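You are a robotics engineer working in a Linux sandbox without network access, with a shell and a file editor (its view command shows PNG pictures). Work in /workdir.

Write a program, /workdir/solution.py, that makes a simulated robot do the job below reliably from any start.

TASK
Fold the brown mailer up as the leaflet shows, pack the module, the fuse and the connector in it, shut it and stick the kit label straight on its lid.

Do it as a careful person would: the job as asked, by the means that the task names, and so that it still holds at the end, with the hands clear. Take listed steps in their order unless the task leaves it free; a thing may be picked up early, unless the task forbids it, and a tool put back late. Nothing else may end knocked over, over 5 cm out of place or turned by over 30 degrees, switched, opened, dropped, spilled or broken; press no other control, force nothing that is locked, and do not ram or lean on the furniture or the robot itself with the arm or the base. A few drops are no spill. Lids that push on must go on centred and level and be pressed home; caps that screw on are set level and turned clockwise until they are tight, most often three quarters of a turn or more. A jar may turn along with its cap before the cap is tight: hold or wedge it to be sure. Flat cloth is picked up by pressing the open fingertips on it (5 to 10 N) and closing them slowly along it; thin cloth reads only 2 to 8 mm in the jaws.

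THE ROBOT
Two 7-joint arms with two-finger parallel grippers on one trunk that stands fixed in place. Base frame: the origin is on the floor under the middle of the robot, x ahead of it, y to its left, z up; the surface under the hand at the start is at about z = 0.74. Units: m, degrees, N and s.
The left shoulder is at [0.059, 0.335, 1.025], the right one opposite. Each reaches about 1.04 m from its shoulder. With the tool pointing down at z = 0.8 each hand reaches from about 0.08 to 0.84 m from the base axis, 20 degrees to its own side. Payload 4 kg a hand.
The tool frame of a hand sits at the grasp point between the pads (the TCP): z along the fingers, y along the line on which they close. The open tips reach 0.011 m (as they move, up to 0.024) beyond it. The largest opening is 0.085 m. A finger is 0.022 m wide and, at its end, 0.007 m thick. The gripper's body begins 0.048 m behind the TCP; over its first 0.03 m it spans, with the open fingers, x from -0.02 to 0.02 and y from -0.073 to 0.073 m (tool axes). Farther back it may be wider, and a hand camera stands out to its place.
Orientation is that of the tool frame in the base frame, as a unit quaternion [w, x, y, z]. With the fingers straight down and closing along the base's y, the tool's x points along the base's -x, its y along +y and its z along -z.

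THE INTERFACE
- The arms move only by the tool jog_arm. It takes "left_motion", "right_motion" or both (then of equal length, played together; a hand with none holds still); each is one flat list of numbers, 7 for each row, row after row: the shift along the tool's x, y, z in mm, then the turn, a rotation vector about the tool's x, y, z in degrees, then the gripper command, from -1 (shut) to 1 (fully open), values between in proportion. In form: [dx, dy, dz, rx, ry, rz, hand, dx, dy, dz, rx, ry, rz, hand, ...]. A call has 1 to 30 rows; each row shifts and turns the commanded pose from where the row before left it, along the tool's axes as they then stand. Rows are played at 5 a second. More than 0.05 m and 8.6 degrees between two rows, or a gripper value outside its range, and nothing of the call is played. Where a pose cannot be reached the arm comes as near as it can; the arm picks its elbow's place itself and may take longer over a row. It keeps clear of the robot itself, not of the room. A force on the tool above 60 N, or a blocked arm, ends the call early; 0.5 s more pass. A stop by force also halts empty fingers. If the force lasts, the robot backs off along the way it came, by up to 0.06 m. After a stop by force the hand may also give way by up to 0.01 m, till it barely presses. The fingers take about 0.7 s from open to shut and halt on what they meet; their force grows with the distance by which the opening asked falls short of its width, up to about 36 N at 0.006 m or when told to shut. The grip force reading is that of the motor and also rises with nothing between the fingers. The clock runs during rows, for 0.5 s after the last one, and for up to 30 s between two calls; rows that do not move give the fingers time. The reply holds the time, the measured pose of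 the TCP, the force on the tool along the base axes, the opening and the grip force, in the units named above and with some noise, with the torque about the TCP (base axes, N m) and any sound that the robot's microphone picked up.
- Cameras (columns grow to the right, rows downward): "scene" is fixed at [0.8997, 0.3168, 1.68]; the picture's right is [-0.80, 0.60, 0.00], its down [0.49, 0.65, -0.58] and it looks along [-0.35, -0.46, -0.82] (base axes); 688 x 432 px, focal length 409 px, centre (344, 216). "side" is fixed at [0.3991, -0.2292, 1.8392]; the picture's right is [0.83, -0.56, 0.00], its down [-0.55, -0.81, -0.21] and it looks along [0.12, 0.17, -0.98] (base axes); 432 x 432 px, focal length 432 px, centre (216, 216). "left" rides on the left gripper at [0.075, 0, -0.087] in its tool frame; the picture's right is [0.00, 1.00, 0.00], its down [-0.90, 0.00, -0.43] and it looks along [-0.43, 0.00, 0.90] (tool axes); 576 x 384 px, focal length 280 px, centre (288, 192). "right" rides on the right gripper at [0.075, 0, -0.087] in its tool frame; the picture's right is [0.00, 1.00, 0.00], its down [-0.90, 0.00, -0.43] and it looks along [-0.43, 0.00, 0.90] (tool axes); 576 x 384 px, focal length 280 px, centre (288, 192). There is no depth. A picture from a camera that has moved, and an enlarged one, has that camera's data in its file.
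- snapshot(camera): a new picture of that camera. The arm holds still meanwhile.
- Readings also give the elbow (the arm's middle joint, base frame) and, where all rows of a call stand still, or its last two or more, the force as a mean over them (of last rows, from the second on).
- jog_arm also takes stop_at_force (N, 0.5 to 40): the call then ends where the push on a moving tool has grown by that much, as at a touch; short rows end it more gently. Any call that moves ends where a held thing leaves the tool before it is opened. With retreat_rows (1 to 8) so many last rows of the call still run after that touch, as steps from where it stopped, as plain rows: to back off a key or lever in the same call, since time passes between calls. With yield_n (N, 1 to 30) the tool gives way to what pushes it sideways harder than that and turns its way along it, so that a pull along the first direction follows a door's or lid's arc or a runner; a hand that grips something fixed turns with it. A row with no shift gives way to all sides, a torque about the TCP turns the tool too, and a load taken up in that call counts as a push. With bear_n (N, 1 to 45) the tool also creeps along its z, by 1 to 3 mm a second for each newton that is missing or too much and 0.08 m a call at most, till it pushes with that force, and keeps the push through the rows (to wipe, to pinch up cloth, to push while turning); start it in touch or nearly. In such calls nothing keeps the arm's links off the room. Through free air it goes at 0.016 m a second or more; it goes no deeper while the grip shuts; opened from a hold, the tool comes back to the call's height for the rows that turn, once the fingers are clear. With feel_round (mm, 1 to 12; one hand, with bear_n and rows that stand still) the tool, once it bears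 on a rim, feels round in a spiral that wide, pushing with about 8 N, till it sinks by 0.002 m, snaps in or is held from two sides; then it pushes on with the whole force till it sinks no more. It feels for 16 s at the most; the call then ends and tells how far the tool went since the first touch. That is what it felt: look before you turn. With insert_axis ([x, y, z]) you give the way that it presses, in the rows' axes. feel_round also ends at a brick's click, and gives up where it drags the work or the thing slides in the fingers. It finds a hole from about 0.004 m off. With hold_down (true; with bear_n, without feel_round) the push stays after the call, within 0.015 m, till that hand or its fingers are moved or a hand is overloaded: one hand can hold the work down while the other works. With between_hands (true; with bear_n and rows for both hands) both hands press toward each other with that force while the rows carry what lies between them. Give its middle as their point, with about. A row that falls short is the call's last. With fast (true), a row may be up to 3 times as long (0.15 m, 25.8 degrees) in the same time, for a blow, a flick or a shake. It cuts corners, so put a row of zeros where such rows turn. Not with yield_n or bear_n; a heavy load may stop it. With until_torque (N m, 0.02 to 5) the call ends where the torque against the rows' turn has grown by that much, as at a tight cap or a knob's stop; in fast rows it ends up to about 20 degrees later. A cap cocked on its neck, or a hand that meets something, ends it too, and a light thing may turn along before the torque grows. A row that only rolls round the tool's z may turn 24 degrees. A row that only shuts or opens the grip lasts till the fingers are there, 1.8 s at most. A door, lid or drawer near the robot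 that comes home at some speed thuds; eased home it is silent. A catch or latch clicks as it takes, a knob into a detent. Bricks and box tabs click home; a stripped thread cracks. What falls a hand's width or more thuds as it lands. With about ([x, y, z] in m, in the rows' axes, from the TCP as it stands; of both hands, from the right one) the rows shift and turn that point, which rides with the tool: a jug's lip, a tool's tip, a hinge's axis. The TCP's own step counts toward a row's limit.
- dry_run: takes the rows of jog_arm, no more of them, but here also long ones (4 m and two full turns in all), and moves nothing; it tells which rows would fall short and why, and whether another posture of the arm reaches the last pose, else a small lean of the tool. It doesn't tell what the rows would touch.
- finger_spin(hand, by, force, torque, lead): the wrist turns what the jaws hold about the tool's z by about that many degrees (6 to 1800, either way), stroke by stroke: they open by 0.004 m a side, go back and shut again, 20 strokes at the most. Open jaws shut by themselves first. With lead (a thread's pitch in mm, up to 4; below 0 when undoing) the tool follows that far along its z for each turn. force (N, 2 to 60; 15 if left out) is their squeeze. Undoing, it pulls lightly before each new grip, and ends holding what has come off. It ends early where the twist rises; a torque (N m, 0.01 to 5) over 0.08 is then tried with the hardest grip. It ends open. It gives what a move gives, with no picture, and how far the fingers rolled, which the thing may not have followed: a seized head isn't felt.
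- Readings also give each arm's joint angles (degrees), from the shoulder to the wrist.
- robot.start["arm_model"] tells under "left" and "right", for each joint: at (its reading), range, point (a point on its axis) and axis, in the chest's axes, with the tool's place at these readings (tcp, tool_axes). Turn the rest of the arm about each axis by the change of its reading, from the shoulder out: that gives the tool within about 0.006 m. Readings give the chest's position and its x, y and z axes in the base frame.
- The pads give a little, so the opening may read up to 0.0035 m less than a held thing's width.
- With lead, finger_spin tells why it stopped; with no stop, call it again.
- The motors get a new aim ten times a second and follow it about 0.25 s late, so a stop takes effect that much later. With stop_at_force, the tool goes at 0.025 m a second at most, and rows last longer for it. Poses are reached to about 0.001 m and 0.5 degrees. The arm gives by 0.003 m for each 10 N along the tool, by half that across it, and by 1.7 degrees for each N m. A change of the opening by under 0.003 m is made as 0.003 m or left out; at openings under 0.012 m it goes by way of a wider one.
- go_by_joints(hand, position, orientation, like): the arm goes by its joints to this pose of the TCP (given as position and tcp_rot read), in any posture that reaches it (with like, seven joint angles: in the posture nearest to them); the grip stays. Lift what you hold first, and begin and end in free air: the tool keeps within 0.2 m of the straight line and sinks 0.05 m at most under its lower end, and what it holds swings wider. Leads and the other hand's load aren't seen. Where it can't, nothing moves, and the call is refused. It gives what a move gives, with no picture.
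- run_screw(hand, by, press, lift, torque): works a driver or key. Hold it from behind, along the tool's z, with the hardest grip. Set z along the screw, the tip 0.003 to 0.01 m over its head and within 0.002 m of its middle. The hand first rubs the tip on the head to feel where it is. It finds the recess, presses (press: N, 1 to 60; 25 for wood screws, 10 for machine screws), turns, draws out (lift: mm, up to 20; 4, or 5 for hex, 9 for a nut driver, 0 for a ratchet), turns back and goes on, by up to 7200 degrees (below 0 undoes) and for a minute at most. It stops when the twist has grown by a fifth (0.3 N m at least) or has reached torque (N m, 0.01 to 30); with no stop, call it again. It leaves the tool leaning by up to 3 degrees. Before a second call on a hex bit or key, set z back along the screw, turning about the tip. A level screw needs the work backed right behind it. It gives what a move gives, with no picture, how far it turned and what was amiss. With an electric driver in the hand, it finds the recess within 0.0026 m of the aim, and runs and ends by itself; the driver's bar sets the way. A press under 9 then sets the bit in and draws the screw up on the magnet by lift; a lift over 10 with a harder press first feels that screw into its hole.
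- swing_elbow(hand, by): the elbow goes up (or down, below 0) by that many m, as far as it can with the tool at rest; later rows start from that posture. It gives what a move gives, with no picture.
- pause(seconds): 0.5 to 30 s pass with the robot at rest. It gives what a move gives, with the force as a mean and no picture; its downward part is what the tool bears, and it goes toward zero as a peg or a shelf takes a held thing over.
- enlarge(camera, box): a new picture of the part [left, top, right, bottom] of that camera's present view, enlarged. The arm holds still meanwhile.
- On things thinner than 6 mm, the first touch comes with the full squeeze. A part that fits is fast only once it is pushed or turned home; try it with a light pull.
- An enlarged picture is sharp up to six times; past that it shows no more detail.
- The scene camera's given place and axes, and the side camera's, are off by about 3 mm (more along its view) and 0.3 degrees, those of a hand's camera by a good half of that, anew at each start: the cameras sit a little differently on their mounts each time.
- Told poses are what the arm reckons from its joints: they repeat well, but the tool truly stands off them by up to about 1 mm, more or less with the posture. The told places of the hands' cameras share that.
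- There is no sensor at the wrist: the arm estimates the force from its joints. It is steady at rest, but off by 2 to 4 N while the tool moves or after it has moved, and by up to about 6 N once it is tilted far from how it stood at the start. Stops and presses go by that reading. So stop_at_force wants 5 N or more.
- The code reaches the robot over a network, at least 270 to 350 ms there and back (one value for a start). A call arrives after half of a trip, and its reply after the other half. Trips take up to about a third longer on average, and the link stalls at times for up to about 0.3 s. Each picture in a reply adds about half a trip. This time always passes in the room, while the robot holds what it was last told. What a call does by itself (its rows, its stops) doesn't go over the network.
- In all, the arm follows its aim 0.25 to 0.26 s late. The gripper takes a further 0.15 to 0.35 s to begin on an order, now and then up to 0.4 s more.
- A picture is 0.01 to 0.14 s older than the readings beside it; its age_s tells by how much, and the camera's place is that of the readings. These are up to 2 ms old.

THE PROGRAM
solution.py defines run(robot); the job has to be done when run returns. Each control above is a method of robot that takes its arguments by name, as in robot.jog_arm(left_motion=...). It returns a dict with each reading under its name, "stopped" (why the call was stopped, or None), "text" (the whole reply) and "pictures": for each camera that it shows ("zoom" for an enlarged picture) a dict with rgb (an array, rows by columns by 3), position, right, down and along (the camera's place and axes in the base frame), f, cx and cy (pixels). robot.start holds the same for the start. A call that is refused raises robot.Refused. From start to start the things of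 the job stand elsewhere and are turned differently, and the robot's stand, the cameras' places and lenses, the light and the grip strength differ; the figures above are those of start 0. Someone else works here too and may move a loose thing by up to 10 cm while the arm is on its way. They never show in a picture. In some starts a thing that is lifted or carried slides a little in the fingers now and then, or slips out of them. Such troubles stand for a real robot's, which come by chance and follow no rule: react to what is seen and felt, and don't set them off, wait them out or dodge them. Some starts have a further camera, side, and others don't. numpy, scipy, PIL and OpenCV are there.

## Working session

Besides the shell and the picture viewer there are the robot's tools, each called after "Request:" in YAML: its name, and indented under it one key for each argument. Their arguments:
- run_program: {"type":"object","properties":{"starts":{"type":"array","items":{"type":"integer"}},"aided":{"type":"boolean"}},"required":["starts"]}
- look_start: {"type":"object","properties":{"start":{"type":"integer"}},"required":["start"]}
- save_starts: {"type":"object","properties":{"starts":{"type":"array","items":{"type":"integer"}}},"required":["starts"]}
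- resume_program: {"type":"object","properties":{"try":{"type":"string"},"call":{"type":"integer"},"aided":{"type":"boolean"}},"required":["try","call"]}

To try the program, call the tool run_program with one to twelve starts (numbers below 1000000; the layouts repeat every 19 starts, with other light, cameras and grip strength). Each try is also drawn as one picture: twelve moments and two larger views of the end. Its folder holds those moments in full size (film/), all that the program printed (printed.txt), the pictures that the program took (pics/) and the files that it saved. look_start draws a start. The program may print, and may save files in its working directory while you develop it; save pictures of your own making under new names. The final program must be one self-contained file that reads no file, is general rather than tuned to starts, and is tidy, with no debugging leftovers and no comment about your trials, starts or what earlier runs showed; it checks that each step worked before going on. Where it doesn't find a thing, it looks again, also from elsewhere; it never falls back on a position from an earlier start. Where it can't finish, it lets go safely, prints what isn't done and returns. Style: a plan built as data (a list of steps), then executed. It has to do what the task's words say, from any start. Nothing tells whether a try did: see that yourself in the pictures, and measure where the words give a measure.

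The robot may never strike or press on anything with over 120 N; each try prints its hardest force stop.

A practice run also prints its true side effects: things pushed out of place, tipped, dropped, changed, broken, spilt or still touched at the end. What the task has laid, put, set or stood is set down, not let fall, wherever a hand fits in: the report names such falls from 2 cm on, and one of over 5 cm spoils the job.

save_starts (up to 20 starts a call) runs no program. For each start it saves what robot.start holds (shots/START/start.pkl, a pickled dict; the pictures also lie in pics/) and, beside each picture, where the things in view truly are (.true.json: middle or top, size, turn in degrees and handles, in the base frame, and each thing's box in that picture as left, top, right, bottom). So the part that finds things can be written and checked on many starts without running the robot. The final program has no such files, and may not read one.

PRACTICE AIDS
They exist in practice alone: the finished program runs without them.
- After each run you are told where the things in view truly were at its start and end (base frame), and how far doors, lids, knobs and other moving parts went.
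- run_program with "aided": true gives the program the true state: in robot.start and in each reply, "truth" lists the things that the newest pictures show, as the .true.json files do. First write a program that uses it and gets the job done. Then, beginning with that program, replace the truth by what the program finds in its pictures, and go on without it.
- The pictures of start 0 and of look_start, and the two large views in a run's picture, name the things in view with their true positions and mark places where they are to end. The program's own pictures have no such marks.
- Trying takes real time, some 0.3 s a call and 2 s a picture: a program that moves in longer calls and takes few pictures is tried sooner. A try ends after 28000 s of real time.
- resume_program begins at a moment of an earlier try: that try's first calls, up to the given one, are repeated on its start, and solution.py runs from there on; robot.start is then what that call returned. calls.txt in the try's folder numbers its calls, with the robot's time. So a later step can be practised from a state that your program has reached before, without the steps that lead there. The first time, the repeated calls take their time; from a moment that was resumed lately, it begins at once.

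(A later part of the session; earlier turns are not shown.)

```bash
cd /workdir; cat src/20_arms.py
```

```text
# ---------------------------------------------------------------- the arms

class Arms:
    """Moves both hands, and keeps track of the poses that they were told."""

    def __init__(self, robot):
        self.robot = robot
        self.readings = robot.start
        self.table = 740.0
        self.aim = {hand: self.measured(hand) for hand in HANDS}
        chest = np.array(robot.start["chest axes"]), np.array(robot.start["chest position"])
        self.shoulder = {}
        for hand in HANDS:
            model = robot.start["arm_model"][hand]
            joints = 1000 * (np.array(model["point"][1::2] + [model["tcp"]]) @ chest[0] + chest[1])
            self.shoulder[hand] = joints[0]
            self.links = norm(np.diff(joints, axis=0))

    def read(self, hand, name):
        return np.array(self.readings[f"{hand}_{name}"], float)

    def gap(self, hand):
        return 1000 * float(self.read(hand, "finger_gap"))

    def measured(self, hand):
        axes = Rotation.from_quat(np.roll(self.read(hand, "tcp_rot"), -1)).as_matrix()
        return Pose(1000 * self.read(hand, "position"), axes, min(self.gap(hand), OPEN))

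    def lag(self, hand):
        """How far the hand stands from its aim: the arm gives in proportion to its load."""
        return self.measured(hand).at - self.aim[hand].at

    def trim(self, hand):
        """In free air, count the hand's sag out of the moves to come."""
        self.aim[hand] = self.measured(hand).grip(self.aim[hand].gap)

    def wait(self, seconds):
        self.readings = self.robot.pause(seconds=seconds)

    def split(self, hand, path, stride):
        rows, last = [], self.aim[hand]
        for pose in path:
            turn = Rotation.from_matrix(last.axes.T @ pose.axes).as_rotvec(degrees=True)
            count = int(np.ceil(max(pose.rows, norm(pose.at - last.at) / stride, norm(turn) / 8.2)))
            rows += [Pose(last.at + (pose.at - last.at) * k, last.axes @ rotation(turn * k), pose.gap)
                     for k in np.arange(1, count + 1) / count]
            last = pose
        return rows

    def encode(self, hand, rows):
        numbers = []
        for last, pose in zip([self.aim[hand]] + rows, rows):
            turn = Rotation.from_matrix(last.axes.T @ pose.axes).as_rotvec(degrees=True)
            grip = np.clip(2 * pose.gap / OPEN - 1, -1, 1)
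            numbers += [*((pose.at - last.at) @ last.axes), *turn, grip]
        return [float(n) for n in numbers]

    def move(self, paths, stride=30):
        """Play a list of poses for one hand or both. A hand with none keeps its push."""
        shortfalls = 0
        while any(paths.values()):
            rows = {hand: self.split(hand, path, stride) for hand, path in paths.items() if path}
            count = min(30, max(map(len, rows.values())))
            batch = {hand: (r + r[-1:] * count)[:count] for hand, r in rows.items()}
            self.readings = self.robot.jog_arm(
                **{f"{hand}_motion": self.encode(hand, r) for hand, r in batch.items()})
            stop = self.readings["stopped"]
            short = {hand: text for hand in rows for key, text in self.readings.items()
                     if key.startswith(hand) and "out of reach" in key}
            ended = re.findall(r"row (\d+)", " ".join([stop or "", *short.values()]))
            played = min(map(int, ended), default=count)
            self.aim.update({hand: r[played - 1] for hand, r in batch.items()})
            paths = {hand: r[played:] for hand, r in rows.items()}
            for hand in HANDS if stop else short:
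                if stop:
                    paths[hand] = [self.aim[hand]] + paths.get(hand, [])
                self.trim(hand)
            if stop and "left the tool" not in stop:  # the steps check their own holds
                raise Trouble(stop)
            for hand in short:
                shortfalls += 1
                if shortfalls > 5:
                    raise Trouble(f"the {hand} hand can't reach its pose")
                self.lift_elbow(hand, 5)

    def swing(self, hand, wrist):
        """The ways up and outward in which the elbow can stand off the line to this wrist."""
        along = unit(wrist - self.shoulder[hand])
        top = unit(Z - along * along[..., 2:])
        return along, top, np.cross(top, along) * OUTWARD[hand]

    def lift_elbow(self, hand, allowed):
        """Bring up an elbow that has wandered, so that it stays clear of trunk and other arm."""
        _, top, outward = self.swing(hand, self.aim[hand].back(self.links[2]).at)
        elbow = 1000 * self.read(hand, "elbow") - self.shoulder[hand]
        if not -allowed < heading(np.array([elbow @ top, elbow @ outward])) < allowed + 25:
            self.readings = self.robot.swing_elbow(hand=hand, by=0.3)

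    def go(self, hand, *path):
        self.move({hand: list(path)})

    def settle(self, hand, pose, rounds=2, limit=14):
        """Aim past the arm's give, until the hand truly stands at the pose."""
        for _ in range(rounds):
            extra = -self.lag(hand)
            self.go(hand, pose.shift(extra * min(1, limit / (norm(extra) + 1e-6))).slow(3))

    def press(self, hand, force):
        """Bring the downward push of a hand that already bears on something to this force."""
        bearing, give = self.read(hand, "force")[2], self.lag(hand)[2]
        if bearing < 5:
            raise Trouble(f"the {hand} hand found nothing to bear on")
        deeper = np.clip(give * (force / bearing - 1), -10, 16)
        self.go(hand, self.aim[hand].shift(-Z * deeper).slow(4))

    def above(self, hand, pose, height=HIGH):
        """Upright over a pose's wrist, drawn in towards the shoulder as the reach demands."""
        at, axes = np.r_[pose.back(150).at[:2], self.table + height], upright(pose.axes)
        way = np.linspace(at, np.r_[self.shoulder[hand][:2], at[2]], 80)[:30]
        return Pose(way[np.argmax(self.slack(hand, way, axes) > 5)], axes, pose.gap)

    def roll(self, hand, pose):
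        """About how far the last joint stands from the middle of its range at this pose."""
        return wrap(heading(upright(pose.axes)[:, 0]) - heading(pose.at - self.shoulder[hand]))

    def route(self, hand, goal):
        """Straight up to the goal's height, then across, turning the way that the wrist can."""
        aim = self.aim[hand]
        start = self.above(hand, aim, max(goal.at[2], aim.at[2]) - self.table)
        wrist = aim.back(self.links[2]).at
        forearm = heading(wrist - 1000 * self.read(hand, "elbow"))
        yaw = heading(start.axes[:, 0])
        turn = (self.roll(hand, goal) + heading(goal.at - self.shoulder[hand])
                - wrap(yaw - forearm) - forearm)
        count = int(max(abs(turn) / 8, norm(goal.at - start.at) / 45)) + 1
        tilt = Rotation.from_matrix(upright(goal.axes).T @ goal.axes).as_rotvec(degrees=True)
        return [start] + [Pose(start.at + (goal.at - start.at) * k,
                               rotation(Z * turn * k) @ start.axes @ rotation(tilt * k), goal.gap)
                          for k in np.arange(1, count + 1) / count]

    def travel(self, goals):
        self.move({hand: self.route(hand, goal) for hand, goal in goals.items()}, 45)
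        for hand in goals:
            self.lift_elbow(hand, 15)

    def approach(self, hand, *path):
        """Travel to over the first pose, then follow the poses through free air."""
        self.travel({hand: self.above(hand, path[0])})
        self.go(hand, *path, path[-1])
        self.trim(hand)

    def withdraw(self, hand, distance, gap=None):
        """Ease off what the hand bears on, open it if asked, and back out along its fingers."""
        eased = self.measured(hand).shift(Z).grip(self.aim[hand].gap)
        loose = eased.grip(eased.gap if gap is None else gap)
        self.go(hand, eased.slow(3), loose.slow(5), loose.back(distance))

    def viewpoint(self, hand, target, camera=X, distance=HIGH):
        """A pose that points at the target, as upright as the arm's reach allows."""
        home = unit((self.shoulder[hand] - target) * [1, 1, 0])
        poses = [Pose(target, lean(home, angle, camera), OPEN).back(distance / cos(angle))
                 for angle in sorted(range(-25, 41, 5), key=abs)]
        return max(poses, key=lambda pose: min(12, self.slack(hand, pose.at, pose.axes)))

    def resting(self, hand):
        at = np.array([380, 380 * OUTWARD[hand], self.table + HIGH])
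        return Pose(at, lean(X, 0, X), self.aim[hand].gap)

    def slack(self, hand, at, axes):
        """Degrees that the elbow and the wrist have to spare, for any number of places."""
        upper, fore, tool = self.links
        wrist = at - tool * axes[:, 2]
        span, (along, top, outward) = norm(wrist - self.shoulder[hand]), self.swing(hand, wrist)
        bend = np.degrees(np.arccos(np.clip((span ** 2 - upper ** 2 - fore ** 2)
                                            / (2 * upper * fore), -1, 1)))
        ahead = np.clip((span ** 2 + fore ** 2 - upper ** 2) / (2 * span * fore), -1, 1)[..., None]
        forearms = [along * ahead - (top * cos(a) + outward * sin(a)) * np.sqrt(1 - ahead ** 2)
                    for a in range(-30, 61, 15)]
        kink = np.degrees(np.arccos(np.clip((forearms @ axes[:, 2]).max(0), -1, 1)))
        return np.minimum.reduce([145 - bend, bend - 12, 117 - kink])
```

```bash
cd /workdir; cat src/30_sight.py
```

```text
# ---------------------------------------------------------------- sight

PARTS = {"module": (76, 42, 18), "fuse": (78, 22, 20), "connector": (68, 28, 22)}
LABEL = np.array([90, 70])
FEEDER = 75  # the height at which the label lies on it
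CELL = 5     # the grain of maps of the table
CORNER = np.array([50, -800])


def level_grid(height):
    x, y = np.meshgrid(np.arange(200) * CELL, np.arange(320) * CELL, indexing="ij")
    return np.dstack([x + CORNER[0], y + CORNER[1], np.full(x.shape, height)])


def disc(size):
    return cv2.getStructuringElement(cv2.MORPH_ELLIPSE, (size, size))


def opened(mask, size):
    return cv2.morphologyEx(mask.astype(np.uint8), cv2.MORPH_OPEN, disc(size))


class View:
    """A picture of a hand's camera, sorted into blue table, brown card and other things."""

    def __init__(self, hand, picture):
        self.hand = hand
        self.at = 1000 * np.array(picture["position"])
        self.axes = np.c_[picture["right"], picture["down"], picture["along"]]
        self.f, self.centre = picture["f"], np.array([picture["cx"], picture["cy"]]) - 0.5
        rgb = cv2.GaussianBlur(np.float32(picture["rgb"]), (0, 0), 0.8) + 4
        red, blue = np.log(rgb[..., 0] / rgb[..., 1]), np.log(rgb[..., 2] / rgb[..., 1])
        top = (rgb[..., 1] > 40) & (red < -0.12) & (blue - red > 0.25)
        if top.mean() < 0.01:
            raise Trouble("the table isn't in view")
        red, blue = red - np.median(red[top]), blue - np.median(blue[top])
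        self.warmth, self.light = red - blue, rgb[..., 1] / np.median(rgb[..., 1][top])
        self.table = (self.light > 0.3) & (abs(red) < 0.13) & (abs(blue) < 0.11)
        self.card = (self.light > 0.3) & (self.warmth > 0.58) & (self.warmth < 1.15)
        self.other = opened(~self.table & ~self.card, 5)
        self.known = np.float32(cv2.dilate(self.other, disc(5)) == 0)
        self.brown = np.clip((self.warmth - 0.2) / 0.42, 0, 1) * self.known

    def mounted(self, state):
        """The camera's place and axes, corrected for how it truly sits on the hand."""
        offset = np.array([state[self.hand, axis] for axis in range(6)], float)
        return self.at + self.axes @ offset[:3], self.axes @ rotation(offset[3:] / 6)

    def project(self, points, state):
        at, axes = self.mounted(state)
        seen = (points - at) @ axes
        return self.centre + self.f * seen[..., :2] / np.maximum(seen[..., 2:], 20)

    def ground(self, pixels, height, state):
        """Where the rays through these pixels meet a level plane."""
        at, axes = self.mounted(state)
        rays = np.c_[(pixels - self.centre) / self.f, np.ones(len(pixels))] @ axes.T
        return at + rays * (height - at[2]) / np.minimum(rays[:, 2:], -0.05)

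    def sample(self, image, points, state, outside=0):
        pixels = np.float32(self.project(points, state))
        return cv2.remap(np.float32(image), pixels, None, cv2.INTER_LINEAR, borderValue=outside)

    def mismatch(self, solids, state, shrink):
        """Per pixel of the shrunk picture, the solids' outline less the card that is seen."""
        size = np.array(self.known.shape[::-1]) // shrink
        canvas = np.zeros(2 * size[::-1], np.uint8)
        for solid in solids:
            corners = (self.project(solid, state) + 0.5) * 2 / shrink - 0.5
            cv2.fillConvexPoly(canvas, cv2.convexHull(np.int32(16 * corners)), 255, shift=4)
        drawn, known, brown = (cv2.resize(image, size, interpolation=cv2.INTER_AREA)
                               for image in (canvas, self.known, self.brown))
        return drawn * known / 255 - brown, drawn


class Sight:
    """Keeps the mailer's place and crease angles, and the cameras' offsets, true to pictures."""

    PLACE = {"x": 50, "y": 50, "yaw": 30}
    MOUNTS = {(hand, axis): spread for hand in HANDS
              for axis, spread in enumerate([2, 2, 3, 1.2, 1.2, 1.2])}

    def __init__(self, arms):
        self.arms = arms
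        self.state = {"x": 0, "y": 0, "yaw": 0}
        self.state.update({key: 0 for key in self.MOUNTS})
        self.loose = set()  # the creases that have been bent and aren't locked
        self.parts = {}

    def frame(self, side=1, state=None):
        state = state or self.state
        return Frame([state["x"], state["y"], self.arms.table], state["yaw"], side)

    def angles(self, side=1):
        return {name: self.state.get(crease(name, side), 0) for name in PANELS}

    def lock(self, key):
        self.state[key] = 90
        self.loose.discard(key)

    def snap(self, hand):
        return View(hand, self.arms.robot.snapshot(camera=hand)["pictures"][hand])

    def compare(self, state, views, shrink):
        frame = self.frame(state=state)
        solids = [frame.to_base(piece) for piece in pieces(state)]
        return [view.mismatch(solids, state, shrink) for view in views]

    def residuals(self, state, views, shrink):
        return np.concatenate([cv2.GaussianBlur(wrong, (0, 0), 1.2).ravel()
                               for wrong, _ in self.compare(state, views, shrink)])

    def cost(self, state, views):
        return float(np.sum(self.residuals(state, views, 4) ** 2))

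    def refine(self, state, views, spread, shrinks):
        """Gauss-Newton from coarse to fine; spread tells how far each value may be off."""
        keys, prior = list(spread), np.array([state.get(key, 0) for key in spread], float)
        values, weight = prior.copy(), 4 / np.array(list(spread.values()))

        def at(values):
            return {**state, **dict(zip(keys, values))}

        for shrink in shrinks:
            nudges = np.diag([shrink * (0.4 if key == "yaw" else 1) for key in keys])
            errors = self.residuals(at(values), views, shrink)
            slopes = np.array([(self.residuals(at(values + nudge), views, shrink)
                                - self.residuals(at(values - nudge), views, shrink))
                               / (2 * nudge.sum()) for nudge in nudges])
            pull = (weight / shrink) ** 2
            values -= np.linalg.solve(slopes @ slopes.T + np.diag(pull),
                                      slopes @ errors + pull * (values - prior))
        return at(values)

    def search(self, state, views):
        """Try the mailer at every turn on the biggest patch of card."""
        patches = []
        for view in views:
            count, labels, stats, _ = cv2.connectedComponentsWithStats(opened(view.card, 7))
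            rim = cv2.dilate(np.uint8(view.table), disc(9)) > 0
            if count > 1:
                best = 1 + np.argmax(np.bincount(labels[rim], minlength=count)[1:])
                pixels = np.argwhere(labels == best)[::20, ::-1]
                patches.append(view.ground(pixels, self.arms.table + 10, state))
        if not patches:
            raise Trouble("the mailer isn't in view")
        middle, own = np.median(np.vstack(patches), axis=0), np.vstack(pieces(state)).mean(0)
        tries = []
        for yaw in range(0, 360, 30):
            x, y, _ = middle - rotation(Z * yaw) @ own
            start = {**state, "x": x, "y": y, "yaw": yaw}
            tries.append(self.refine(start, views, self.PLACE, [16] * 4 + [8] * 4))
        return min(tries, key=lambda tried: self.cost(tried, views))

    def misfit(self, state, views):
        """The share of the mailer's outline in the pictures that is off by over some pixels."""
        wrong = outline = 0
        for difference, drawn in self.compare(state, views, 2):
            near = cv2.dilate(drawn, disc(15)) > 0
            wrong += opened((abs(difference) > 0.6) & near, 3).sum()
            outline += (drawn > 0).sum()
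        return wrong / outline if outline > 500 else 1

    def update(self, views, expected=None):
        """Fit the mailer to new pictures, given the angles that its creases should now have."""
        expected = expected or {}
        self.loose |= set(expected)
        spread = {**self.PLACE, **{key: 20 if key in expected else 4 for key in self.loose}}

        def fit(start):
            return self.refine(start, views, spread, [8, 8, 4, 4, 4, 2, 2, 1, 1])

        fits = [fit({**self.state, **expected})]
        if self.misfit(fits[0], views) > 0.004:
            for start in (self.state, {**self.state, **expected}):
                for key in list(expected) * 2:
                    start = min(({**start, key: angle} for angle in range(0, 121, 10)),
                                key=lambda state: self.cost(state, views))
                fits.append(fit(start))
        if min(self.misfit(state, views) for state in fits) > 0.02:
            fits.append(fit(self.search({**self.state, **expected}, views)))
        best = min(fits, key=lambda state: self.cost(state, views))
        if self.misfit(best, views) > 0.06:
            raise Trouble("the mailer doesn't look as it should")
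        self.state = best
        self.parts.update(self.find_parts(views))

    def ground(self, view):
        """The pixels that show the table or the mailer."""
        (_, mailer), = self.compare(self.state, [view], 1)
        return view.table | (view.card & (mailer > 0))

    def islands(self, view, mask, ground):
        """The patches of a mask that lie whole in the picture, with ground all round them."""
        _, labels, stats, _ = cv2.connectedComponentsWithStats(opened(mask, 4))
        for index in np.flatnonzero((stats[:, 4] > 120) & (stats[:, 4] < 20000)):
            patch = np.uint8(ndimage.binary_fill_holes(labels == index))
            ring = cv2.dilate(patch, disc(15)) > cv2.dilate(patch, disc(9))
            if ground[ring].mean() > 0.6 and patch.sum() == patch[2:-2, 2:-2].sum():
                points = view.ground(np.argwhere(patch)[:, ::-1], self.arms.table + 12, self.state)
                outline = cv2.convexHull(np.float32(points[:, :2]))
                middle, size, turn = cv2.minAreaRect(outline)
                frame = Frame([*middle, self.arms.table], turn + 90 * (size[1] > size[0]))
                if patch.sum() > 0.8 * cv2.contourArea(cv2.convexHull(cv2.findNonZero(patch))):
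                    yield frame, max(size), min(size), view.light[patch > 0]

    def find_parts(self, views):
        """The parts in these pictures by name, each as a frame with its x along the part."""
        found = []
        for view in views:
            ground, seen = self.ground(view), []
            for frame, length, width, _ in self.islands(view, view.warmth > 1.15, ground):
                if 45 < length < 85 and 18 < width < 45:
                    seen.append(("connector", frame))
            grey = ~view.table & ((view.warmth < 0.6) | (view.light < 0.3) | (view.light > 1.5))
            for frame, length, width, light in self.islands(view, grey, ground):
                dark = np.mean(light < 0.6 * np.percentile(light, 90)) if light.max() > 0.9 else 1
                if 62 < length < 98 and 35 < width < 62 and dark > 0.35:
                    seen.append(("module", frame))
                elif 55 < length < 95 and 16 < width < 38 and dark < 0.3:
                    seen.append(("fuse", frame))
            found += [(norm(frame.origin - view.at), name, frame) for name, frame in seen]
        return {name: frame for _, name, frame in sorted(found, key=lambda one: -one[0])}

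    def spot_label(self, views):
        """Roughly where the white label lies on its dark feeder, which is towards its y."""
        points = level_grid(self.arms.table + FEEDER)
        layers = [view.sample(np.where(view.light < 0.3, np.nan, view.light.clip(0.6, 1.4)),
                              points, self.state, np.nan) for view in views]
        mosaic = np.float32(np.ma.median(np.ma.masked_invalid(layers), axis=0).filled(1))
        patch = np.dstack(np.meshgrid(*[np.arange(-125, 126, CELL)] * 2, indexing="ij"))
        best = 0.55, None
        for yaw in range(0, 360, 6):
            x, y = np.moveaxis(patch @ rotation(Z * yaw)[:2, :2], -1, 0)
            label = (abs(x) < LABEL[0] / 2) & (abs(y) < LABEL[1] / 2)
            feeder = (abs(x) < 58) & (abs(y - 53) < 53)
            template = np.float32(np.where(label, 1, -0.7 * feeder))
            score = cv2.matchTemplate(mosaic, template, cv2.TM_CCOEFF_NORMED)
            if score.max() > best[0]:
                i, j = np.add(np.unravel_index(score.argmax(), score.shape), len(patch) // 2)
                best = score.max(), Frame(points[i, j], yaw)
        return best[1]

    def fit_label(self, view, guess):
        """Lay the label's rim on the bright edges in a picture; tell how strong these are."""
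        corners = np.array([(1, 1), (-1, 1), (-1, -1), (1, -1), (1, 1)]) * LABEL / 2
        rim = np.array([np.c_[np.linspace(a, b, 44)[2:-2], np.zeros(40)]
                        for a, b in zip(corners, corners[1:])])
        outward = np.array([Y, -X, -Y, X])[:, None]

        def placed(change):
            return Frame(guess.origin + [*change[:2], 0], guess.yaw + change[2])

        def edges(change, band):
            inner, outer = (view.sample(view.light, placed(change).to_base(rim + k * outward),
                                        self.state, 1) for k in (-band, band))
            return -np.mean(np.clip(inner - outer, -0.3, 0.7))

        change = np.zeros(3)
        for band in (5, 2.5, 1.2):
            simplex = change + band * np.r_[[np.zeros(3)], np.eye(3)]
            change = minimize(edges, change, (band,), "Nelder-Mead",
                              options={"initial_simplex": simplex, "xatol": 0.05}).x
        return placed(change), -edges(change, 2)
```

```bash
cd /workdir; cat src/40_room.py src/50_poses.py
```

```text
# ---------------------------------------------------------------- room on the table

LEVEL = 20   # the step between the heights at which the room is mapped
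STAND = 165  # the robot's stand is as high as the table, up to this x


def hull(pose):
    """Points on the outside of a hand at this pose."""
    tip, half = tip_reach(pose.gap), pose.gap / 2
    slices = [(-11, 11, half + 8, tip), (-13, 13, half + 31, tip - 49),
              (-20, 20, 61 + half / 3, -70), (-53, 100, 22, -88), (-46, 78, 47, -145),
              (-50, 50, 50, -230), (-55, 55, 55, -310)]
    points = [(x, y, z) for low, high, wide, z in slices
              for x in (low, high) for y in (-wide, wide)]
    return pose.at + np.array(points) @ pose.axes.T


def skin(creases):
    """Points all over the mailer's edges, in its own frame."""
    edges = [np.linspace(piece[::2], np.roll(piece[::2], 1, 0), 3) for piece in pieces(creases)]
    points = np.vstack([edge.reshape(-1, 3) for edge in edges])
    return points[np.unique(np.round(points / 15), axis=0, return_index=True)[1]]


class Room:
    """A map of what stands on the table, apart from the mailer and the parts."""

    def __init__(self, arms, sight, views, label):
        self.arms, self.sight = arms, sight
        self.points = points = level_grid(arms.table)
        blue = sum(view.sample(opened(view.table, 5), points, sight.state) for view in views) > 0.5
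        free = sum(view.sample(sight.ground(view), points, sight.state) for view in views) > 0.5
        self.edge = np.median([points[row.argmax(), 0, 0] for row in blue.T if row.sum() > 40])
        free |= points[..., 0] < self.edge + 15
        for part in sight.parts.values():
            free |= (abs(part.from_base(points)[..., :2]) < [60, 45]).all(-1)
        x, y, _ = np.moveaxis(label.from_base(points), -1, 0)
        feeder = (abs(x) < 62) & (y > -37) & (y < 110)
        free |= ndimage.binary_dilation(feeder, iterations=6)
        # A thing is taken to be the taller, the farther in from the bare table it lies.
        height = np.minimum(2.8 * CELL * ndimage.distance_transform_edt(opened(~free, 3)), 280)
        height[feeder] = FEEDER + 4
        height[points[..., 0] < STAND] = 1
        self.distance = np.array([CELL * (ndimage.distance_transform_edt(height <= z)
                                          - ndimage.distance_transform_edt(height > z))
                                  for z in range(0, 280, LEVEL)] + [np.full(height.shape, 999)])

    def clearance(self, points):
        """The level distance from each point to the nearest thing that is as high."""
        cells = np.round((points[..., :2] - CORNER) / CELL).astype(int)
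        level = ((points[..., 2] - self.arms.table) // LEVEL).astype(int)
        index = np.ravel_multi_index((level, cells[..., 0], cells[..., 1]), self.distance.shape,
                                     mode="clip")
        return self.distance.take(index)

    def crowds(self, points, place, reach=58):
        """Whether any low one of the points comes within reach of a part at this place."""
        near = norm(points[..., :2] - place[..., :2]) < reach
        return (near & (points[..., 2] < self.arms.table + 32)).any(-1)

    def hindrance(self, centres, yaw, shape, stances):
        """How bad each place is for the mailer at this turn, with hands in these stances."""
        turn = rotation(Z * yaw)
        points = centres[..., None, :] + shape @ turn.T
        cost = (np.maximum(0, 35 - self.clearance(points).min(-1)) / 5) ** 2
        floor = centres[..., 0] - 91 * abs(cos(yaw)) - 57 * abs(sin(yaw))
        cost += (np.maximum(0, self.edge + 45 - floor) / 15) ** 2
        lying = (shape @ turn.T)[shape[:, 2] < 10, 0].min()
        cost += np.maximum(0, self.edge - centres[..., 0] - lying) / 40
        for hand, pose in stances:
            slack = self.arms.slack(hand, centres + turn @ pose.at, turn @ pose.axes)
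            cost += (np.maximum(0, 14 - slack) / 4) ** 2
        low = points[..., shape[:, 2] < 32, :]
        cost += 0.5 * sum(self.crowds(low, part.origin) for part in self.sight.parts.values())
        return cost + (centres[..., 1] / 120) ** 2

    def plan_slide(self, start, turn, creases, grips, stances):
        """The cheapest way to slide the mailer through a turn to a place fit for the stances.

        Gives its cost, the mailer's frames on the way, and all the points that it takes up.
        """
        offsets = np.meshgrid(np.arange(-240, 241, 10), np.arange(-300, 301, 10), [0], indexing="ij")
        centres = start.origin + np.concatenate(offsets, -1)
        moving, working = (np.vstack([skin(creases)] + [hull(pose) for _, pose in poses])
                           for poses in (grips, stances))
        yaws = through([start.yaw, start.yaw + turn], 3)
        costs = [0.1 * self.hindrance(centres, yaw, moving, grips) for yaw in yaws]
        stages = [0] * 12 + list(range(len(yaws))) + [len(yaws) - 1] * 20
        moves = [(i, j) for i in (0, -1, 1) for j in (0, -1, 1)]
        total, choices = np.where(norm(centres - start.origin) < 1, 0, np.inf), []
        for stage in stages:
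            options = np.array([ndimage.shift(np.minimum(total, 1e9), move, order=0, cval=1e9)
                                + 0.04 * np.hypot(*move) for move in moves])
            choices.append(options.argmin(0))
            total = options.min(0) + costs[stage] * (1 if 0 < stage < len(yaws) - 1 else 0.2)
        total += self.hindrance(centres, yaws[-1], working, stances)
        cell, way = np.unravel_index(total.argmin(), total.shape), []
        for stage, choice in zip(stages[::-1], choices[::-1]):
            way.insert(0, [*centres[cell], yaws[stage]])
            cell = tuple(np.subtract(cell, moves[choice[cell]]))
        way = np.array([[*start.origin, start.yaw]] + way)
        way = way[np.r_[True, norm(np.diff(way, axis=0)) > 0]]
        way = ndimage.uniform_filter1d(np.pad(way, ((1, 1), (0, 0)), "edge"), 3, 0, mode="nearest")
        frames = [Frame(place[:3], place[3]) for place in way]
        taken = [frame.to_base(moving) for frame in frames] + [frames[-1].to_base(working)]
        return total.min(), frames, np.vstack(taken)

    def parking(self, name, taken, hand):
        """The nearest bare place for a part that is out of the way and within reach."""
        places, parts = self.points[::2, ::2].reshape(-1, 3), self.sight.parts
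        low = taken[taken[:, 2] < self.arms.table + 32]
        away, _ = KDTree(low[:, :2]).query(places[:, :2])
        for other in set(parts) - {name}:
            away = np.minimum(away, norm(places - parts[other].origin) - 25)
        space = np.minimum.reduce([away - 75, self.clearance(places + Z) - 55,
                                   self.clearance(places + Z * 120) - 120,
                                   places[:, 0] - self.edge - 55])
        slack = self.arms.slack(hand, places + Z * HIGH, lean(X, 0, X))
        cost = (norm(places - parts[name].origin) + 30 * np.maximum(0, -space)
                + 50 * np.maximum(0, 10 - slack))
        if space[cost.argmin()] < -15:
            raise Trouble(f"there is no room to put the {name} aside")
        return places[cost.argmin()]


# ---------------------------------------------------------------- the hands' poses on the mailer

OWN = Frame([0, 0, 0], 0)  # gives poses in the mailer's own frame
BACK, FRONT, SIDE = ("back", "lid", "flap"), ("front",), ("outer", "strip", "inner")
LENGTH = {"front": 57.1, "flap": 50.1, "inner": 54.8}


def carried(pose, frame):
    """A pose of the mailer's own frame, with the mailer at this frame."""
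    return Pose(frame.to_base(pose.at), frame.axes @ pose.axes, pose.gap)


def in_notch(frame, corner, camera, play=1.0):
    """Shut fingers standing on the table, between an ear and a side wall."""
    place = np.r_[np.multiply(corner, [145.3 + play, 68.5 + play]), 0.7]
    return frame.tip(place, lean(X, 0, camera * Y))


def on_floor(frame, x, y, towards, tilt, camera):
    """Shut fingers that hold the floor down."""
    return frame.touch(np.array([x, y, CARD]), -Z, lean(towards, tilt, camera))


def on_front(frame, wall=90, gap=0.0):
    """Fingers astride the front wall, near the end opposite the frame's x."""
    point, _, _ = on_panel("front", {"front": wall}, 24, -55)
    return frame.tip(point, lean(-Y, 90 - wall, -X), gap)


def behind(frame, name, angles, out, across, axes, off=0.0):
    """Shut fingertips against the outer face of a panel."""
    point, _, normal = on_panel(name, angles, out, across)
    return frame.touch(point - normal * (CARD / 2 + off), normal, axes)


class Fork:
    """An open hand that works the free edge of a row of panels with its outer finger."""

    def __init__(self, frame, names, across):
        self.frame, self.names, self.across = frame, names, across
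        self.outward = PANELS[names[0]].outward
        self.camera, self.gap = (-Y, 40) if names == SIDE else (-X, 50)

    def edge(self, angles):
        name = self.names[-1]
        point, _, normal = on_panel(name, dict(zip(self.names, angles)), LENGTH[name], self.across)
        return point - normal * CARD / 2

    def at(self, point, tilt):
        return self.frame.tip(point, lean(self.outward, tilt, self.camera), self.gap, self.outward)

    def beside(self, off, height, tilt):
        """Off the edge of the flat panels."""
        return self.at(self.edge([]) + self.outward * off + Z * height, tilt)

    def rubbing(self, angles, push):
        """Pushing on the edge itself, which then rises with the pad."""
        slope = sum(angles)
        inward = self.outward * cos(slope) * push + Z * (1 + 0.4 * max(push, 0) * sin(slope))
        return self.at(self.edge(angles) - inward, 7)

    def under(self, *key):
        """Reaching under the edge; the key holds the creases' angles, a depth and a tilt."""
        *angles, depth, tilt = key
        slope = max(sum(angles), 90 - tilt)
        point = self.edge(angles) - depth * (self.outward * cos(slope) + Z * sin(slope))
        return self.at(np.maximum(point, [-np.inf, -np.inf, 4.5]), tilt)

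    def sweep(self, *keys):
        return [self.under(*key) for key in through(keys, 4)]


def astride(frame, outer, strip, inner, out, tilt, gap=None, off=0.0):
    """One finger on the inner wall's outer face, the other just outside the outer wall."""
    point, _, normal = on_panel("inner", dict(zip(SIDE, (outer, strip, inner))), out, -6)
    point = point - normal * (CARD / 2 + off)
    return frame.tip(point, lean(X, tilt, -Y), gap or (92.8 - point[0]) / cos(tilt), -X)


def on_flap(frame, angles, out, across, gap=0.0):
    """Fingers astride the flap, reaching down it as far as out from its crease."""
    point, along, _ = on_panel("flap", angles, out, across)
    return frame.tip(point, lean(along, 90, X), gap)


def outside(name, lid, flap, out):
    """A point on the outer face of the lid or the flap, with the back wall upright."""
    point, _, normal = on_panel(name, {"back": 90, "lid": lid, "flap": flap}, out)
    return point - normal * CARD / 2, normal


def hooking(frame, lid, flap, out, tilt, off=0.0):
    """The front finger of an open hand on the flap, drawing the lid over by it."""
    point, normal = outside("flap", lid, flap, out)
    thickness = 6.3 * max(0, -normal @ (Y * cos(tilt) + Z * sin(tilt)))
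    return frame.tip(point - normal * (off + thickness), lean(-Y, tilt, X), 50, -Y)


def spanning(frame, lid, flap, out, short):
    """One finger on the flap and one on the lid, which sets the angle between the two."""
    front, _ = outside("flap", lid, flap, out)
    span = outside("lid", lid, flap, 109.7 - short)[0] - front
    return frame.tip(front, lean(-Y, heading(span[1:]), X), norm(span), -Y)


def on_lid(frame, lid, tilt, gap):
    """The rear finger of an open hand on the lid."""
    return frame.tip(outside("lid", lid, 0, 76.7)[0], lean(-Y, tilt, X), gap, Y)


def flat_hands(side):
    """The hand at the lid's end and the one at the front's, with the blank laid sideways."""
    return ("right", "left")[::side]


def side_hand(side):
    """The hand at this end of the mailer, once the lid is towards the robot."""
    return "left" if side > 0 else "right"


def wall_stances(side):
    """The poses that take up most room and reach in raising the back and the front wall."""
    frame, (lid_hand, front_hand) = Frame([0, 0, 0], 0, side), flat_hands(side)
    return [(front_hand, on_floor(frame, 0, -32, -Y, 50, -X)),
            (lid_hand, Fork(frame, BACK, 0).beside(8, 4.5, 38)),
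            (lid_hand, Fork(frame, BACK, 0).under(8, 20, 2, 22, 45)),
            (lid_hand, on_floor(frame, 60, 13, X, 30, -Y)),
            (front_hand, Fork(frame, FRONT, -28).beside(8, 4.5, 38))]


def tray_stances():
    """The poses that take up most room and reach in all the work after that."""
    stances = [("left", spanning(OWN, 72, 109, 26, 33)), ("left", spanning(OWN, 56, 114, 33, 36)),
               ("right", OWN.tip(np.array([-60, 25, 70]), lean(-X, 65, -Y), 14))]
    for side in (1, -1):
        frame = Frame([0, 0, 0], 0, side)
        stances += [(side_hand(side), pose) for pose in (
            Fork(frame, SIDE, -6).beside(12, 5, 45), frame.tip(Z * 260, lean(X, 0, -Y)),
            frame.tip(np.array([150, -88, 30]), lean(X, 45, -Y)))]
    return stances


def at_corner(label, swing, tilt, gap=0.0, back=0.0, finger=None):
    """Nearly level fingers at a free corner of the label, or drawn back from it."""
    way = rotation(Z * swing) @ X
    axes = lean(way, tilt, np.cross(Z, way))
    return label.tip(np.array([22, -24, 0]) + way * back, axes, gap, finger)
```

```bash
cd /workdir; cat src/60_job.py
```

```text
# ---------------------------------------------------------------- the steps

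GRASP = 6  # how far over its bottom the fingertips take a part
RAISED = {"back": 89, "lid": -3, "front": 89}


class Job:
    """The steps of the job. Each looks before it acts, and raises Trouble if it didn't work."""

    def __init__(self, robot):
        self.arms = Arms(robot)
        self.sight = Sight(self.arms)
        self.room = self.label = None
        self.side = 1      # which way round the blank is laid for its first two folds
        self.grasp = None  # the hand, swing and tilt with which the label is taken
        self.way_back = {}  # for a hand that carries something, the poses that put it back

    def recover(self):
        """Put back what is carried, let go of the mailer and get both hands up."""
        arms = self.arms
        for hand in sorted(HANDS, key=lambda hand: 1.2 < arms.gap(hand) < 7):
            poses = self.way_back.pop(hand, None)
            if poses:
                arms.go(hand, arms.aim[hand].shift(Z * max(0, poses[0].at[2] - arms.aim[hand].at[2])))
                arms.go(hand, *poses)
            if arms.aim[hand].at[2] < arms.table + HIGH - 30:
                self.let_go(hand)
        self.rest(*HANDS)

    # ---- looking

    def rest(self, *hands):
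        self.arms.travel({hand: self.arms.resting(hand) for hand in hands})

    def view(self, hand, target, camera=X, distance=HIGH):
        self.arms.travel({hand: self.arms.viewpoint(hand, target, camera, distance)})
        return self.sight.snap(hand)

    def look(self, hands, expected=None, at=(0, 0, 0)):
        """Look at the mailer with these hands, each from its own side, and fit it anew."""
        middle = self.sight.frame().to_base(at)
        self.arms.travel({hand: self.arms.viewpoint(hand, middle + Y * 170 * OUTWARD[hand])
                          for hand in hands})
        self.sight.update([self.sight.snap(hand) for hand in hands], expected)

    def survey(self):
        """Find the mailer, the parts and the label, true the cameras and map the table."""
        arms, sight, views = self.arms, self.sight, []
        for x, tilt in ((400, 0), (560, 25)):
            arms.travel({hand: Pose(np.array([x, 240 * OUTWARD[hand], arms.table + 390]),
                                    lean(-X, tilt, X), OPEN) for hand in HANDS})
            views += [sight.snap(hand) for hand in HANDS]
        sight.state = sight.search(sight.state, views)
        for hand in HANDS:
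            for camera in (Y, -Y):
                self.rest(OTHER[hand])
                views.append(self.view(hand, sight.frame().to_base(Y * 45), camera, 320))
        sight.update(views)
        sight.state = sight.refine(sight.state, views, {**sight.PLACE, **sight.MOUNTS}, [2, 2, 1])
        if sight.misfit(sight.state, views) > 0.01:
            raise Trouble("the pictures of the mailer don't agree")
        self.label = sight.spot_label(views)
        for x, y in ((620, 300), (350, 380), (500, 150)):
            for hand in HANDS:
                if len(sight.parts) < len(PARTS) or self.label is None:
                    self.rest(OTHER[hand])
                    views.append(self.view(hand, np.array([x, y * OUTWARD[hand], arms.table])))
                    sight.parts, self.label = sight.find_parts(views), sight.spot_label(views)
        missing = [name for name in PARTS if name not in sight.parts] + ["label"] * (not self.label)
        if missing:
            raise Trouble("not found: " + ", ".join(missing))
        self.room = Room(arms, sight, views, self.label)

    # ---- making room and moving the mailer

    def cage(self, start, turn):
        """For each hand the notch and the camera's side that suit this turn of the blank."""
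        middle, end = (Frame(start.origin, start.yaw + turn * k) for k in (0.5, 1))
        corner = max(([145, 68], [145, -68], [-145, 68], [-145, -68]),
                     key=lambda corner: (middle.axes[:2, :2] @ corner)[1])
        return {hand: min(((np.sign(corner) * OUTWARD[hand], camera) for camera in (1, -1)),
                          key=lambda notch: max(abs(self.arms.roll(hand, in_notch(frame, *notch)))
                                                for frame in (start, middle, end)))
                for hand in HANDS}

    def plan_laying(self, side):
        start = self.sight.frame()
        turn = wrap(90 + 90 * side - start.yaw)
        grips = [(hand, in_notch(OWN, *notch)) for hand, notch in self.cage(start, turn).items()]
        cost, frames, taken = self.room.plan_slide(start, turn, {}, grips, wall_stances(side))
        return cost + abs(turn) / 60 + max(0, abs(turn) - 135), frames, taken

    def plan_turning(self, start):
        side = self.side
        grips = [(side_hand(-side), on_front(Frame([0, 0, 0], 0, side)))]
        return self.room.plan_slide(start, wrap(90 - start.yaw), RAISED, grips, tray_stances())

    def clear_way(self):
        """Put aside the parts that lie where the mailer or the hands will need to be."""
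        self.rest(*HANDS)
        plans = {side: self.plan_laying(side) for side in (1, -1)}
        self.side = min(plans, key=lambda side: plans[side][0])
        _, frames, taken = plans[self.side]
        self.put_aside(np.vstack([taken, self.plan_turning(frames[-1])[2]]))

    def put_aside(self, taken):
        """Move the parts that lie among these points, and tell whether there were any."""
        names = [name for name in PARTS if self.room.crowds(taken, self.sight.parts[name].origin)]
        for name in names:
            hand, part = self.pick(name)
            spot = Frame(self.room.parking(name, taken, hand), part.yaw)
            self.set_down(hand, name, spot.tip(Z * (GRASP + 1), lean(X, 0, X)), 40)
            self.sight.parts[name] = spot
        return bool(names)

    def lay_sideways(self):
        """Turn the flat blank between both hands until its lid points to one side."""
        arms = self.arms
        self.look(HANDS)
        _, frames, taken = self.plan_laying(self.side)
        self.put_aside(taken)
        notches = self.cage(frames[0], wrap(frames[-1].yaw - frames[0].yaw))

        def caged(frame, play):
            return {hand: in_notch(frame, *notch, play) for hand, notch in notches.items()}

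        arms.travel({hand: arms.above(hand, pose, 230) for hand, pose in caged(frames[0], 6).items()})
        self.glance(*HANDS)
        start = self.sight.frame()
        if norm(start.origin - frames[0].origin) > 8:
            raise Trouble("the blank has been moved")
        arms.move({hand: [pose.shift(Z * 12).slow(2)] for hand, pose in caged(start, 6).items()})
        for hand in HANDS:
            arms.trim(hand)
        arms.move({hand: [pose.slow(3)] for hand, pose in caged(start, 6).items()})
        arms.move({hand: [caged(start, 1.5)[hand].slow(3)]
                   + [caged(frame, 1.5)[hand] for frame in frames[1:]] for hand in HANDS})
        arms.move({hand: [pose.shift(Z).slow(2), pose.shift(Z * 40)]
                   for hand, pose in caged(frames[-1], 6).items()})
        self.check_moved(frames[-1], HANDS)

    def check_moved(self, goal, hands):
        self.sight.state.update(x=goal.origin[0], y=goal.origin[1], yaw=goal.yaw)
        self.look(hands)
        frame = self.sight.frame()
        if norm(frame.origin - goal.origin) > 15 or abs(wrap(frame.yaw - goal.yaw)) > 8:
            raise Trouble("the mailer didn't follow the hands")

    def turn_to_robot(self):
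        """Lead the mailer round by its front wall until the lid is towards the robot."""
        hand = side_hand(-self.side)
        self.look(HANDS)
        _, frames, taken = self.plan_turning(self.sight.frame())
        self.put_aside(taken)
        self.hold_front(hand, self.side, 0)
        if norm(self.sight.frame().origin - frames[0].origin) > 8:
            raise Trouble("the mailer has been moved")
        grip = on_front(Frame(Z * 0.5, 0, self.side))
        self.arms.go(hand, *[carried(grip, frame) for frame in frames])
        self.let_go(hand)
        self.check_moved(frames[-1], HANDS)

    # ---- holding

    def glance(self, *hands):
        """Fit the mailer anew from where the hands are, in case it has been moved."""
        self.sight.update([self.sight.snap(hand) for hand in hands])

    def hover(self, hand, pose_on):
        """Go over a pose that depends on the mailer's place, and see that place from there."""
        for _ in range(3):
            pose = pose_on()
            self.arms.travel({hand: self.arms.above(hand, pose).grip(OPEN)})
            self.glance(hand)
            if norm(pose_on().at - pose.at) < 15:
                return pose_on()
        raise Trouble("the mailer doesn't stay put")

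    def let_go(self, hand):
        self.arms.withdraw(hand, 50, max(30, self.arms.aim[hand].gap))
        self.arms.travel({hand: self.arms.above(hand, self.arms.aim[hand])})

    def bear(self, hand, pose, force):
        """From just over a pose, go down on what is there and keep pushing on it."""
        self.arms.go(hand, pose.shift(Z * 2).slow(2), pose.shift(-Z * 10).slow(4))
        self.arms.press(hand, force)

    def hold_floor(self, hand, stance, force):
        self.rest(OTHER[hand])
        pose = self.hover(hand, lambda: on_floor(self.sight.frame(self.side), *stance))
        self.arms.approach(hand, pose.shift(Z * 200), pose.shift(Z * 14))
        self.bear(hand, pose, force)

    def hold_front(self, hand, side, down=10):
        """Pinch the front wall far from the given end, set it upright and push it down."""
        arms = self.arms
        self.rest(OTHER[hand])
        pose = self.hover(hand, lambda: on_front(self.sight.frame(side),
                                                 self.sight.state["front"], 34))
        arms.approach(hand, pose.shift(Z * 50))
        shut = on_front(self.sight.frame(side), self.sight.state["front"])
        arms.go(hand, pose.slow(3), pose, shut.slow(6))
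        if not 1.2 < arms.gap(hand) < 6:
            raise Trouble("the fingers missed the front wall")
        grip = on_front(self.sight.frame(side))
        arms.go(hand, grip.slow(3), grip.shift(-Z * down).slow(3))
        return grip

    # ---- folding

    def require(self, what, key, low, high):
        if not low <= self.sight.state[key] <= high:
            raise Trouble(f"{what} stands at {self.sight.state[key]:.0f} degrees")

    def overfold(self, hand, pose_at, start, top, back):
        """Bend a crease well past square and keep it there, since card springs back."""
        self.arms.go(hand, *[pose_at(angle) for angle in through([start, top], 6)])
        self.arms.settle(hand, pose_at(top))
        self.arms.wait(6)
        self.arms.go(hand, *[pose_at(angle) for angle in steps(top, back, 8)])

    def lift_edge(self, hand, fork, angles, pushes):
        """Raise a flat edge by the pad's friction until it stays high enough to get under."""
        arms = self.arms
        beside = fork.beside(6, 0, 7)
        arms.approach(hand, fork.beside(8, 200, 7), fork.beside(8, 10, 7))
        arms.go(hand, beside.shift(-Z * 4).slow(4), beside.shift(-Z * 4))
        fork.frame = fork.frame.shifted(Z * (arms.measured(hand).at - beside.at)[2])
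        arms.go(hand, fork.beside(5, -1, 7).slow(2), fork.beside(-pushes[0], -1, 7).slow(4))
        shares = np.linspace(0, 1, 15)
        arms.go(hand, *[fork.rubbing(np.multiply(angles, share), push) for share, push in
                        zip(shares, np.interp(shares, np.linspace(0, 1, len(pushes)), pushes))])
        arms.wait(3)
        arms.go(hand, *[fork.rubbing(np.multiply(angles, share), push)
                        for share, push in ((0.8, 0.7 * pushes[-1]), (0.6, 0), (0.45, -6))],
                fork.beside(8, 4.5, 38))

    def raise_back(self):
        arms, sight = self.arms, self.sight
        hand, holder = flat_hands(self.side)
        self.hold_floor(holder, (0, -32, -Y, 50, -X), 40)
        self.look([hand], at=(0, 60, 0))
        if sight.state.get("back", 0) < 30:
            fork = Fork(sight.frame(self.side), BACK, 0)
            self.lift_edge(hand, fork, (5, 28, 9), [4, 4])
            keys = [(0, 10, 0, 22, 38), (8, 20, 2, 22, 45), (30, 27, 2, 22, 20), (50, 27, 2, 22, 5),
                    (104, 27, 2, 22, 0)]
            arms.go(hand, fork.under(*keys[0]).slow(3), *fork.sweep(*keys))
            arms.wait(3)
            arms.go(hand, *fork.sweep(keys[-1], (55, 10, 2, 22, 0)))
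            self.look([hand], {"back": 58, "lid": 0, "flap": 0}, (0, 120, 0))
            self.require("the back wall", "back", 30, 110)
        frame = sight.frame(self.side)

        def pushing(angle):
            axes = lean(Y, np.interp(angle, [90, 130], [45, 32]), Y)
            return behind(frame, "back", {"back": angle}, 42, 0, axes)

        start, outward = min(50, sight.state["back"] - 5), frame.axes @ Y
        arms.approach(hand, pushing(start).shift(outward * 150 + Z * 150),
                      pushing(start).shift(outward * 100), pushing(start).shift(outward * 10))
        self.overfold(hand, pushing, start, 154, 80)
        arms.go(hand, pushing(80).shift(outward * 60), pushing(80).shift(outward * 120 + Z * 100))
        arms.withdraw(holder, 50)
        self.look(HANDS, {"back": 89, "lid": -3, "flap": 0})
        self.require("the back wall", "back", 80, 100)

    def raise_front(self):
        arms, sight = self.arms, self.sight
        holder, hand = flat_hands(self.side)
        self.hold_floor(holder, (60, 13, X, 30, -Y), 50)
        self.look([hand], at=(0, -60, 0))
        frame = sight.frame(self.side)
        fork, wall = Fork(frame, FRONT, -28), sight.state.get("front", 0)
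        if wall < 15:
            self.lift_edge(hand, Fork(frame, FRONT, 25), [42], [14, 14, 12, 7])
            arms.go(hand, fork.beside(8, 4.5, 38))
        else:
            arms.approach(hand, fork.beside(8, 200, 7), fork.beside(8, 4.5, 38))
        keys = [(15, 12, 38), (45, 12, 20), (90, 12, 5), (110, 12, 15), (137, 12, 35)]
        arms.go(hand, fork.under(*keys[0]).slow(3), *fork.sweep(*keys))
        self.overfold(hand, lambda angle: fork.under(angle, 12, 35), 137, 152, 137)
        arms.go(hand, *fork.sweep(keys[4], keys[3], (75, 12, 10)))
        arms.withdraw(holder, 50)
        self.look(HANDS, {"front": 89})
        self.require("the front wall", "front", 78, 100)

    def fold_ears(self, side):
        arms, sight, hand = self.arms, self.sight, side_hand(side)
        self.hold_front(OTHER[hand], side)
        self.look([hand], {"front": 90})
        frame = sight.frame(side)
        for name, across, swing in (("back ear", 76.5, -20), ("front ear", -76.5, 0)):
            def pushing(angle, off=0):
                axes = rotation(Z * swing) @ lean(X, 45, -Y)
                return behind(frame, name, {**sight.angles(side), name: angle}, 42, across, axes, off)

            start, outward = pushing(-30, 10), frame.axes @ X
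            arms.approach(hand, start.shift(outward * 30 + Z * 200), start.shift(outward * 25 + Z * 10))
            arms.go(hand, start)
            self.overfold(hand, pushing, -30, 155, 80)
            arms.go(hand, pushing(80).shift(outward * 50 + Z * 15))
        self.look([hand], {("back ear", side): 90, ("front ear", side): 90})
        self.let_go(OTHER[hand])
        for name in ("back ear", "front ear"):
            self.require(f"the {name}", (name, side), 65, 125)

    def right_back(self, hand, side):
        """Push the back wall upright by the flap, so that its ears stand no higher than the rim."""
        frame, angles = self.sight.frame(side), self.sight.angles()
        if angles["back"] + 0.7 * angles["lid"] > 84.5:
            return

        def pushing(angle, off=0):
            return behind(frame, "flap", {**angles, "back": angle}, 30, 45, lean(X, 35, X), off)

        start, end = pushing(angles["back"], 35), 97 - angles["lid"]
        self.arms.approach(hand, start.shift(Z * 50), start)
        self.arms.go(hand, *[pushing(angle) for angle in through([angles["back"], end], 4)])
        self.arms.wait(4)
        self.arms.go(hand, pushing(88).slow(4), pushing(88, 25), pushing(88, 25).back(50))
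        self.look([hand], {"back": 88, "lid": 0})

    def raise_side(self, side):
        """Tip the tray to get under a side wall, stand it up and bend its two upper creases."""
        arms, sight, hand = self.arms, self.sight, side_hand(side)
        holder = OTHER[hand]
        grip = self.hold_front(holder, side)
        self.look([hand], {"front": 90})
        self.right_back(hand, side)
        fork = Fork(sight.frame(side), SIDE, -6)
        keys = [(5, 3, 3, 22, 45), (25, 7, 7, 27, 40), (45, 4, 4, 30, 30), (75, 4, 4, 33, 15),
                (88, 6, 6, 33, 12), (90, 45, 10, 33, 12), (90, 80, 12, 33, 12), (90, 100, 12, 33, 12)]
        arms.approach(hand, fork.beside(15, 200, 45), fork.beside(15, 70, 45))
        arms.go(holder, grip.slow(2), grip.shift(Z * 32).slow(4))
        arms.go(hand, fork.beside(12, 5, 45), fork.under(*keys[0]).slow(4))
        arms.go(holder, grip.slow(4), grip.shift(-Z * 10).slow(2))
        arms.go(hand, *fork.sweep(*keys))
        arms.wait(4)
        arms.go(hand, *fork.sweep(keys[-1], (85, 55, 5, 33, 12), (45, 45, 0, 30, 15)))
        self.look([hand], {("outer", side): 52, ("strip", side): 52, ("inner", side): 12})
        self.let_go(holder)
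        self.require("the side wall", ("outer", side), 35, 95)

    def roll_side(self, side):
        """Roll a side wall in over the ears until its tabs click into the floor."""
        arms, sight, hand = self.arms, self.sight, side_hand(side)
        self.hold_front(OTHER[hand], side)
        self.look([hand], {"front": 90})
        self.right_back(hand, side)
        frame = sight.frame(side)
        now = [sight.state[name, side] for name in SIDE]
        arms.approach(hand, astride(frame, *now, 30, 40, 60, 50).shift(Z * 60),
                      astride(frame, *now, 30, 40, 60, 50), astride(frame, *now, 30, 40, 60, 8))
        arms.go(hand, *[astride(frame, angle, 58, 15, 30, 40, 60) for angle in steps(45, 90, 5)])
        keys = [(90, 58, 15, 30, 40), (90, 90, 20, 32, 30), (90, 95, 45, 44, 12), (90, 92, 62, 48, 3),
                (90, 85, 80, 47, 0)]
        arms.go(hand, *[astride(frame, *key).slow(2) for key in through(keys, 9)])

        def on_wall(height, gap, x=87.4):
            return frame.tip(np.array([x, -6, height]), lean(X, 0, -Y)).grip(gap)

        arms.go(hand, on_wall(13, 6).slow(6), on_wall(6, 6).slow(4))
        for _ in range(4):
            arms.go(hand, on_wall(7, 26).slow(4), *[on_wall(z, 0) for z in (7, 8, 9, 10, 11, 12, 12)])
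            if arms.gap(hand) < 11:
                break
        else:
            raise Trouble("the inner wall doesn't close up to the outer one")
        arms.go(hand, on_wall(0, 0).slow(6), on_wall(8, 0).slow(2), on_wall(8, 30).slow(5),
                on_wall(90, 30))
        arms.go(hand, on_wall(90, 0, 85.5).slow(5), on_wall(66, 0, 85.5), on_wall(48, 0, 85.5).slow(8),
                on_wall(66, 0, 85.5).slow(3))
        self.look([hand], {(name, side): 90 for name in SIDE})
        self.let_go(OTHER[hand])
        self.require("the side wall", ("outer", side), 82, 98)
        for name in SIDE + ("front ear", "back ear"):
            sight.lock((name, side))
```

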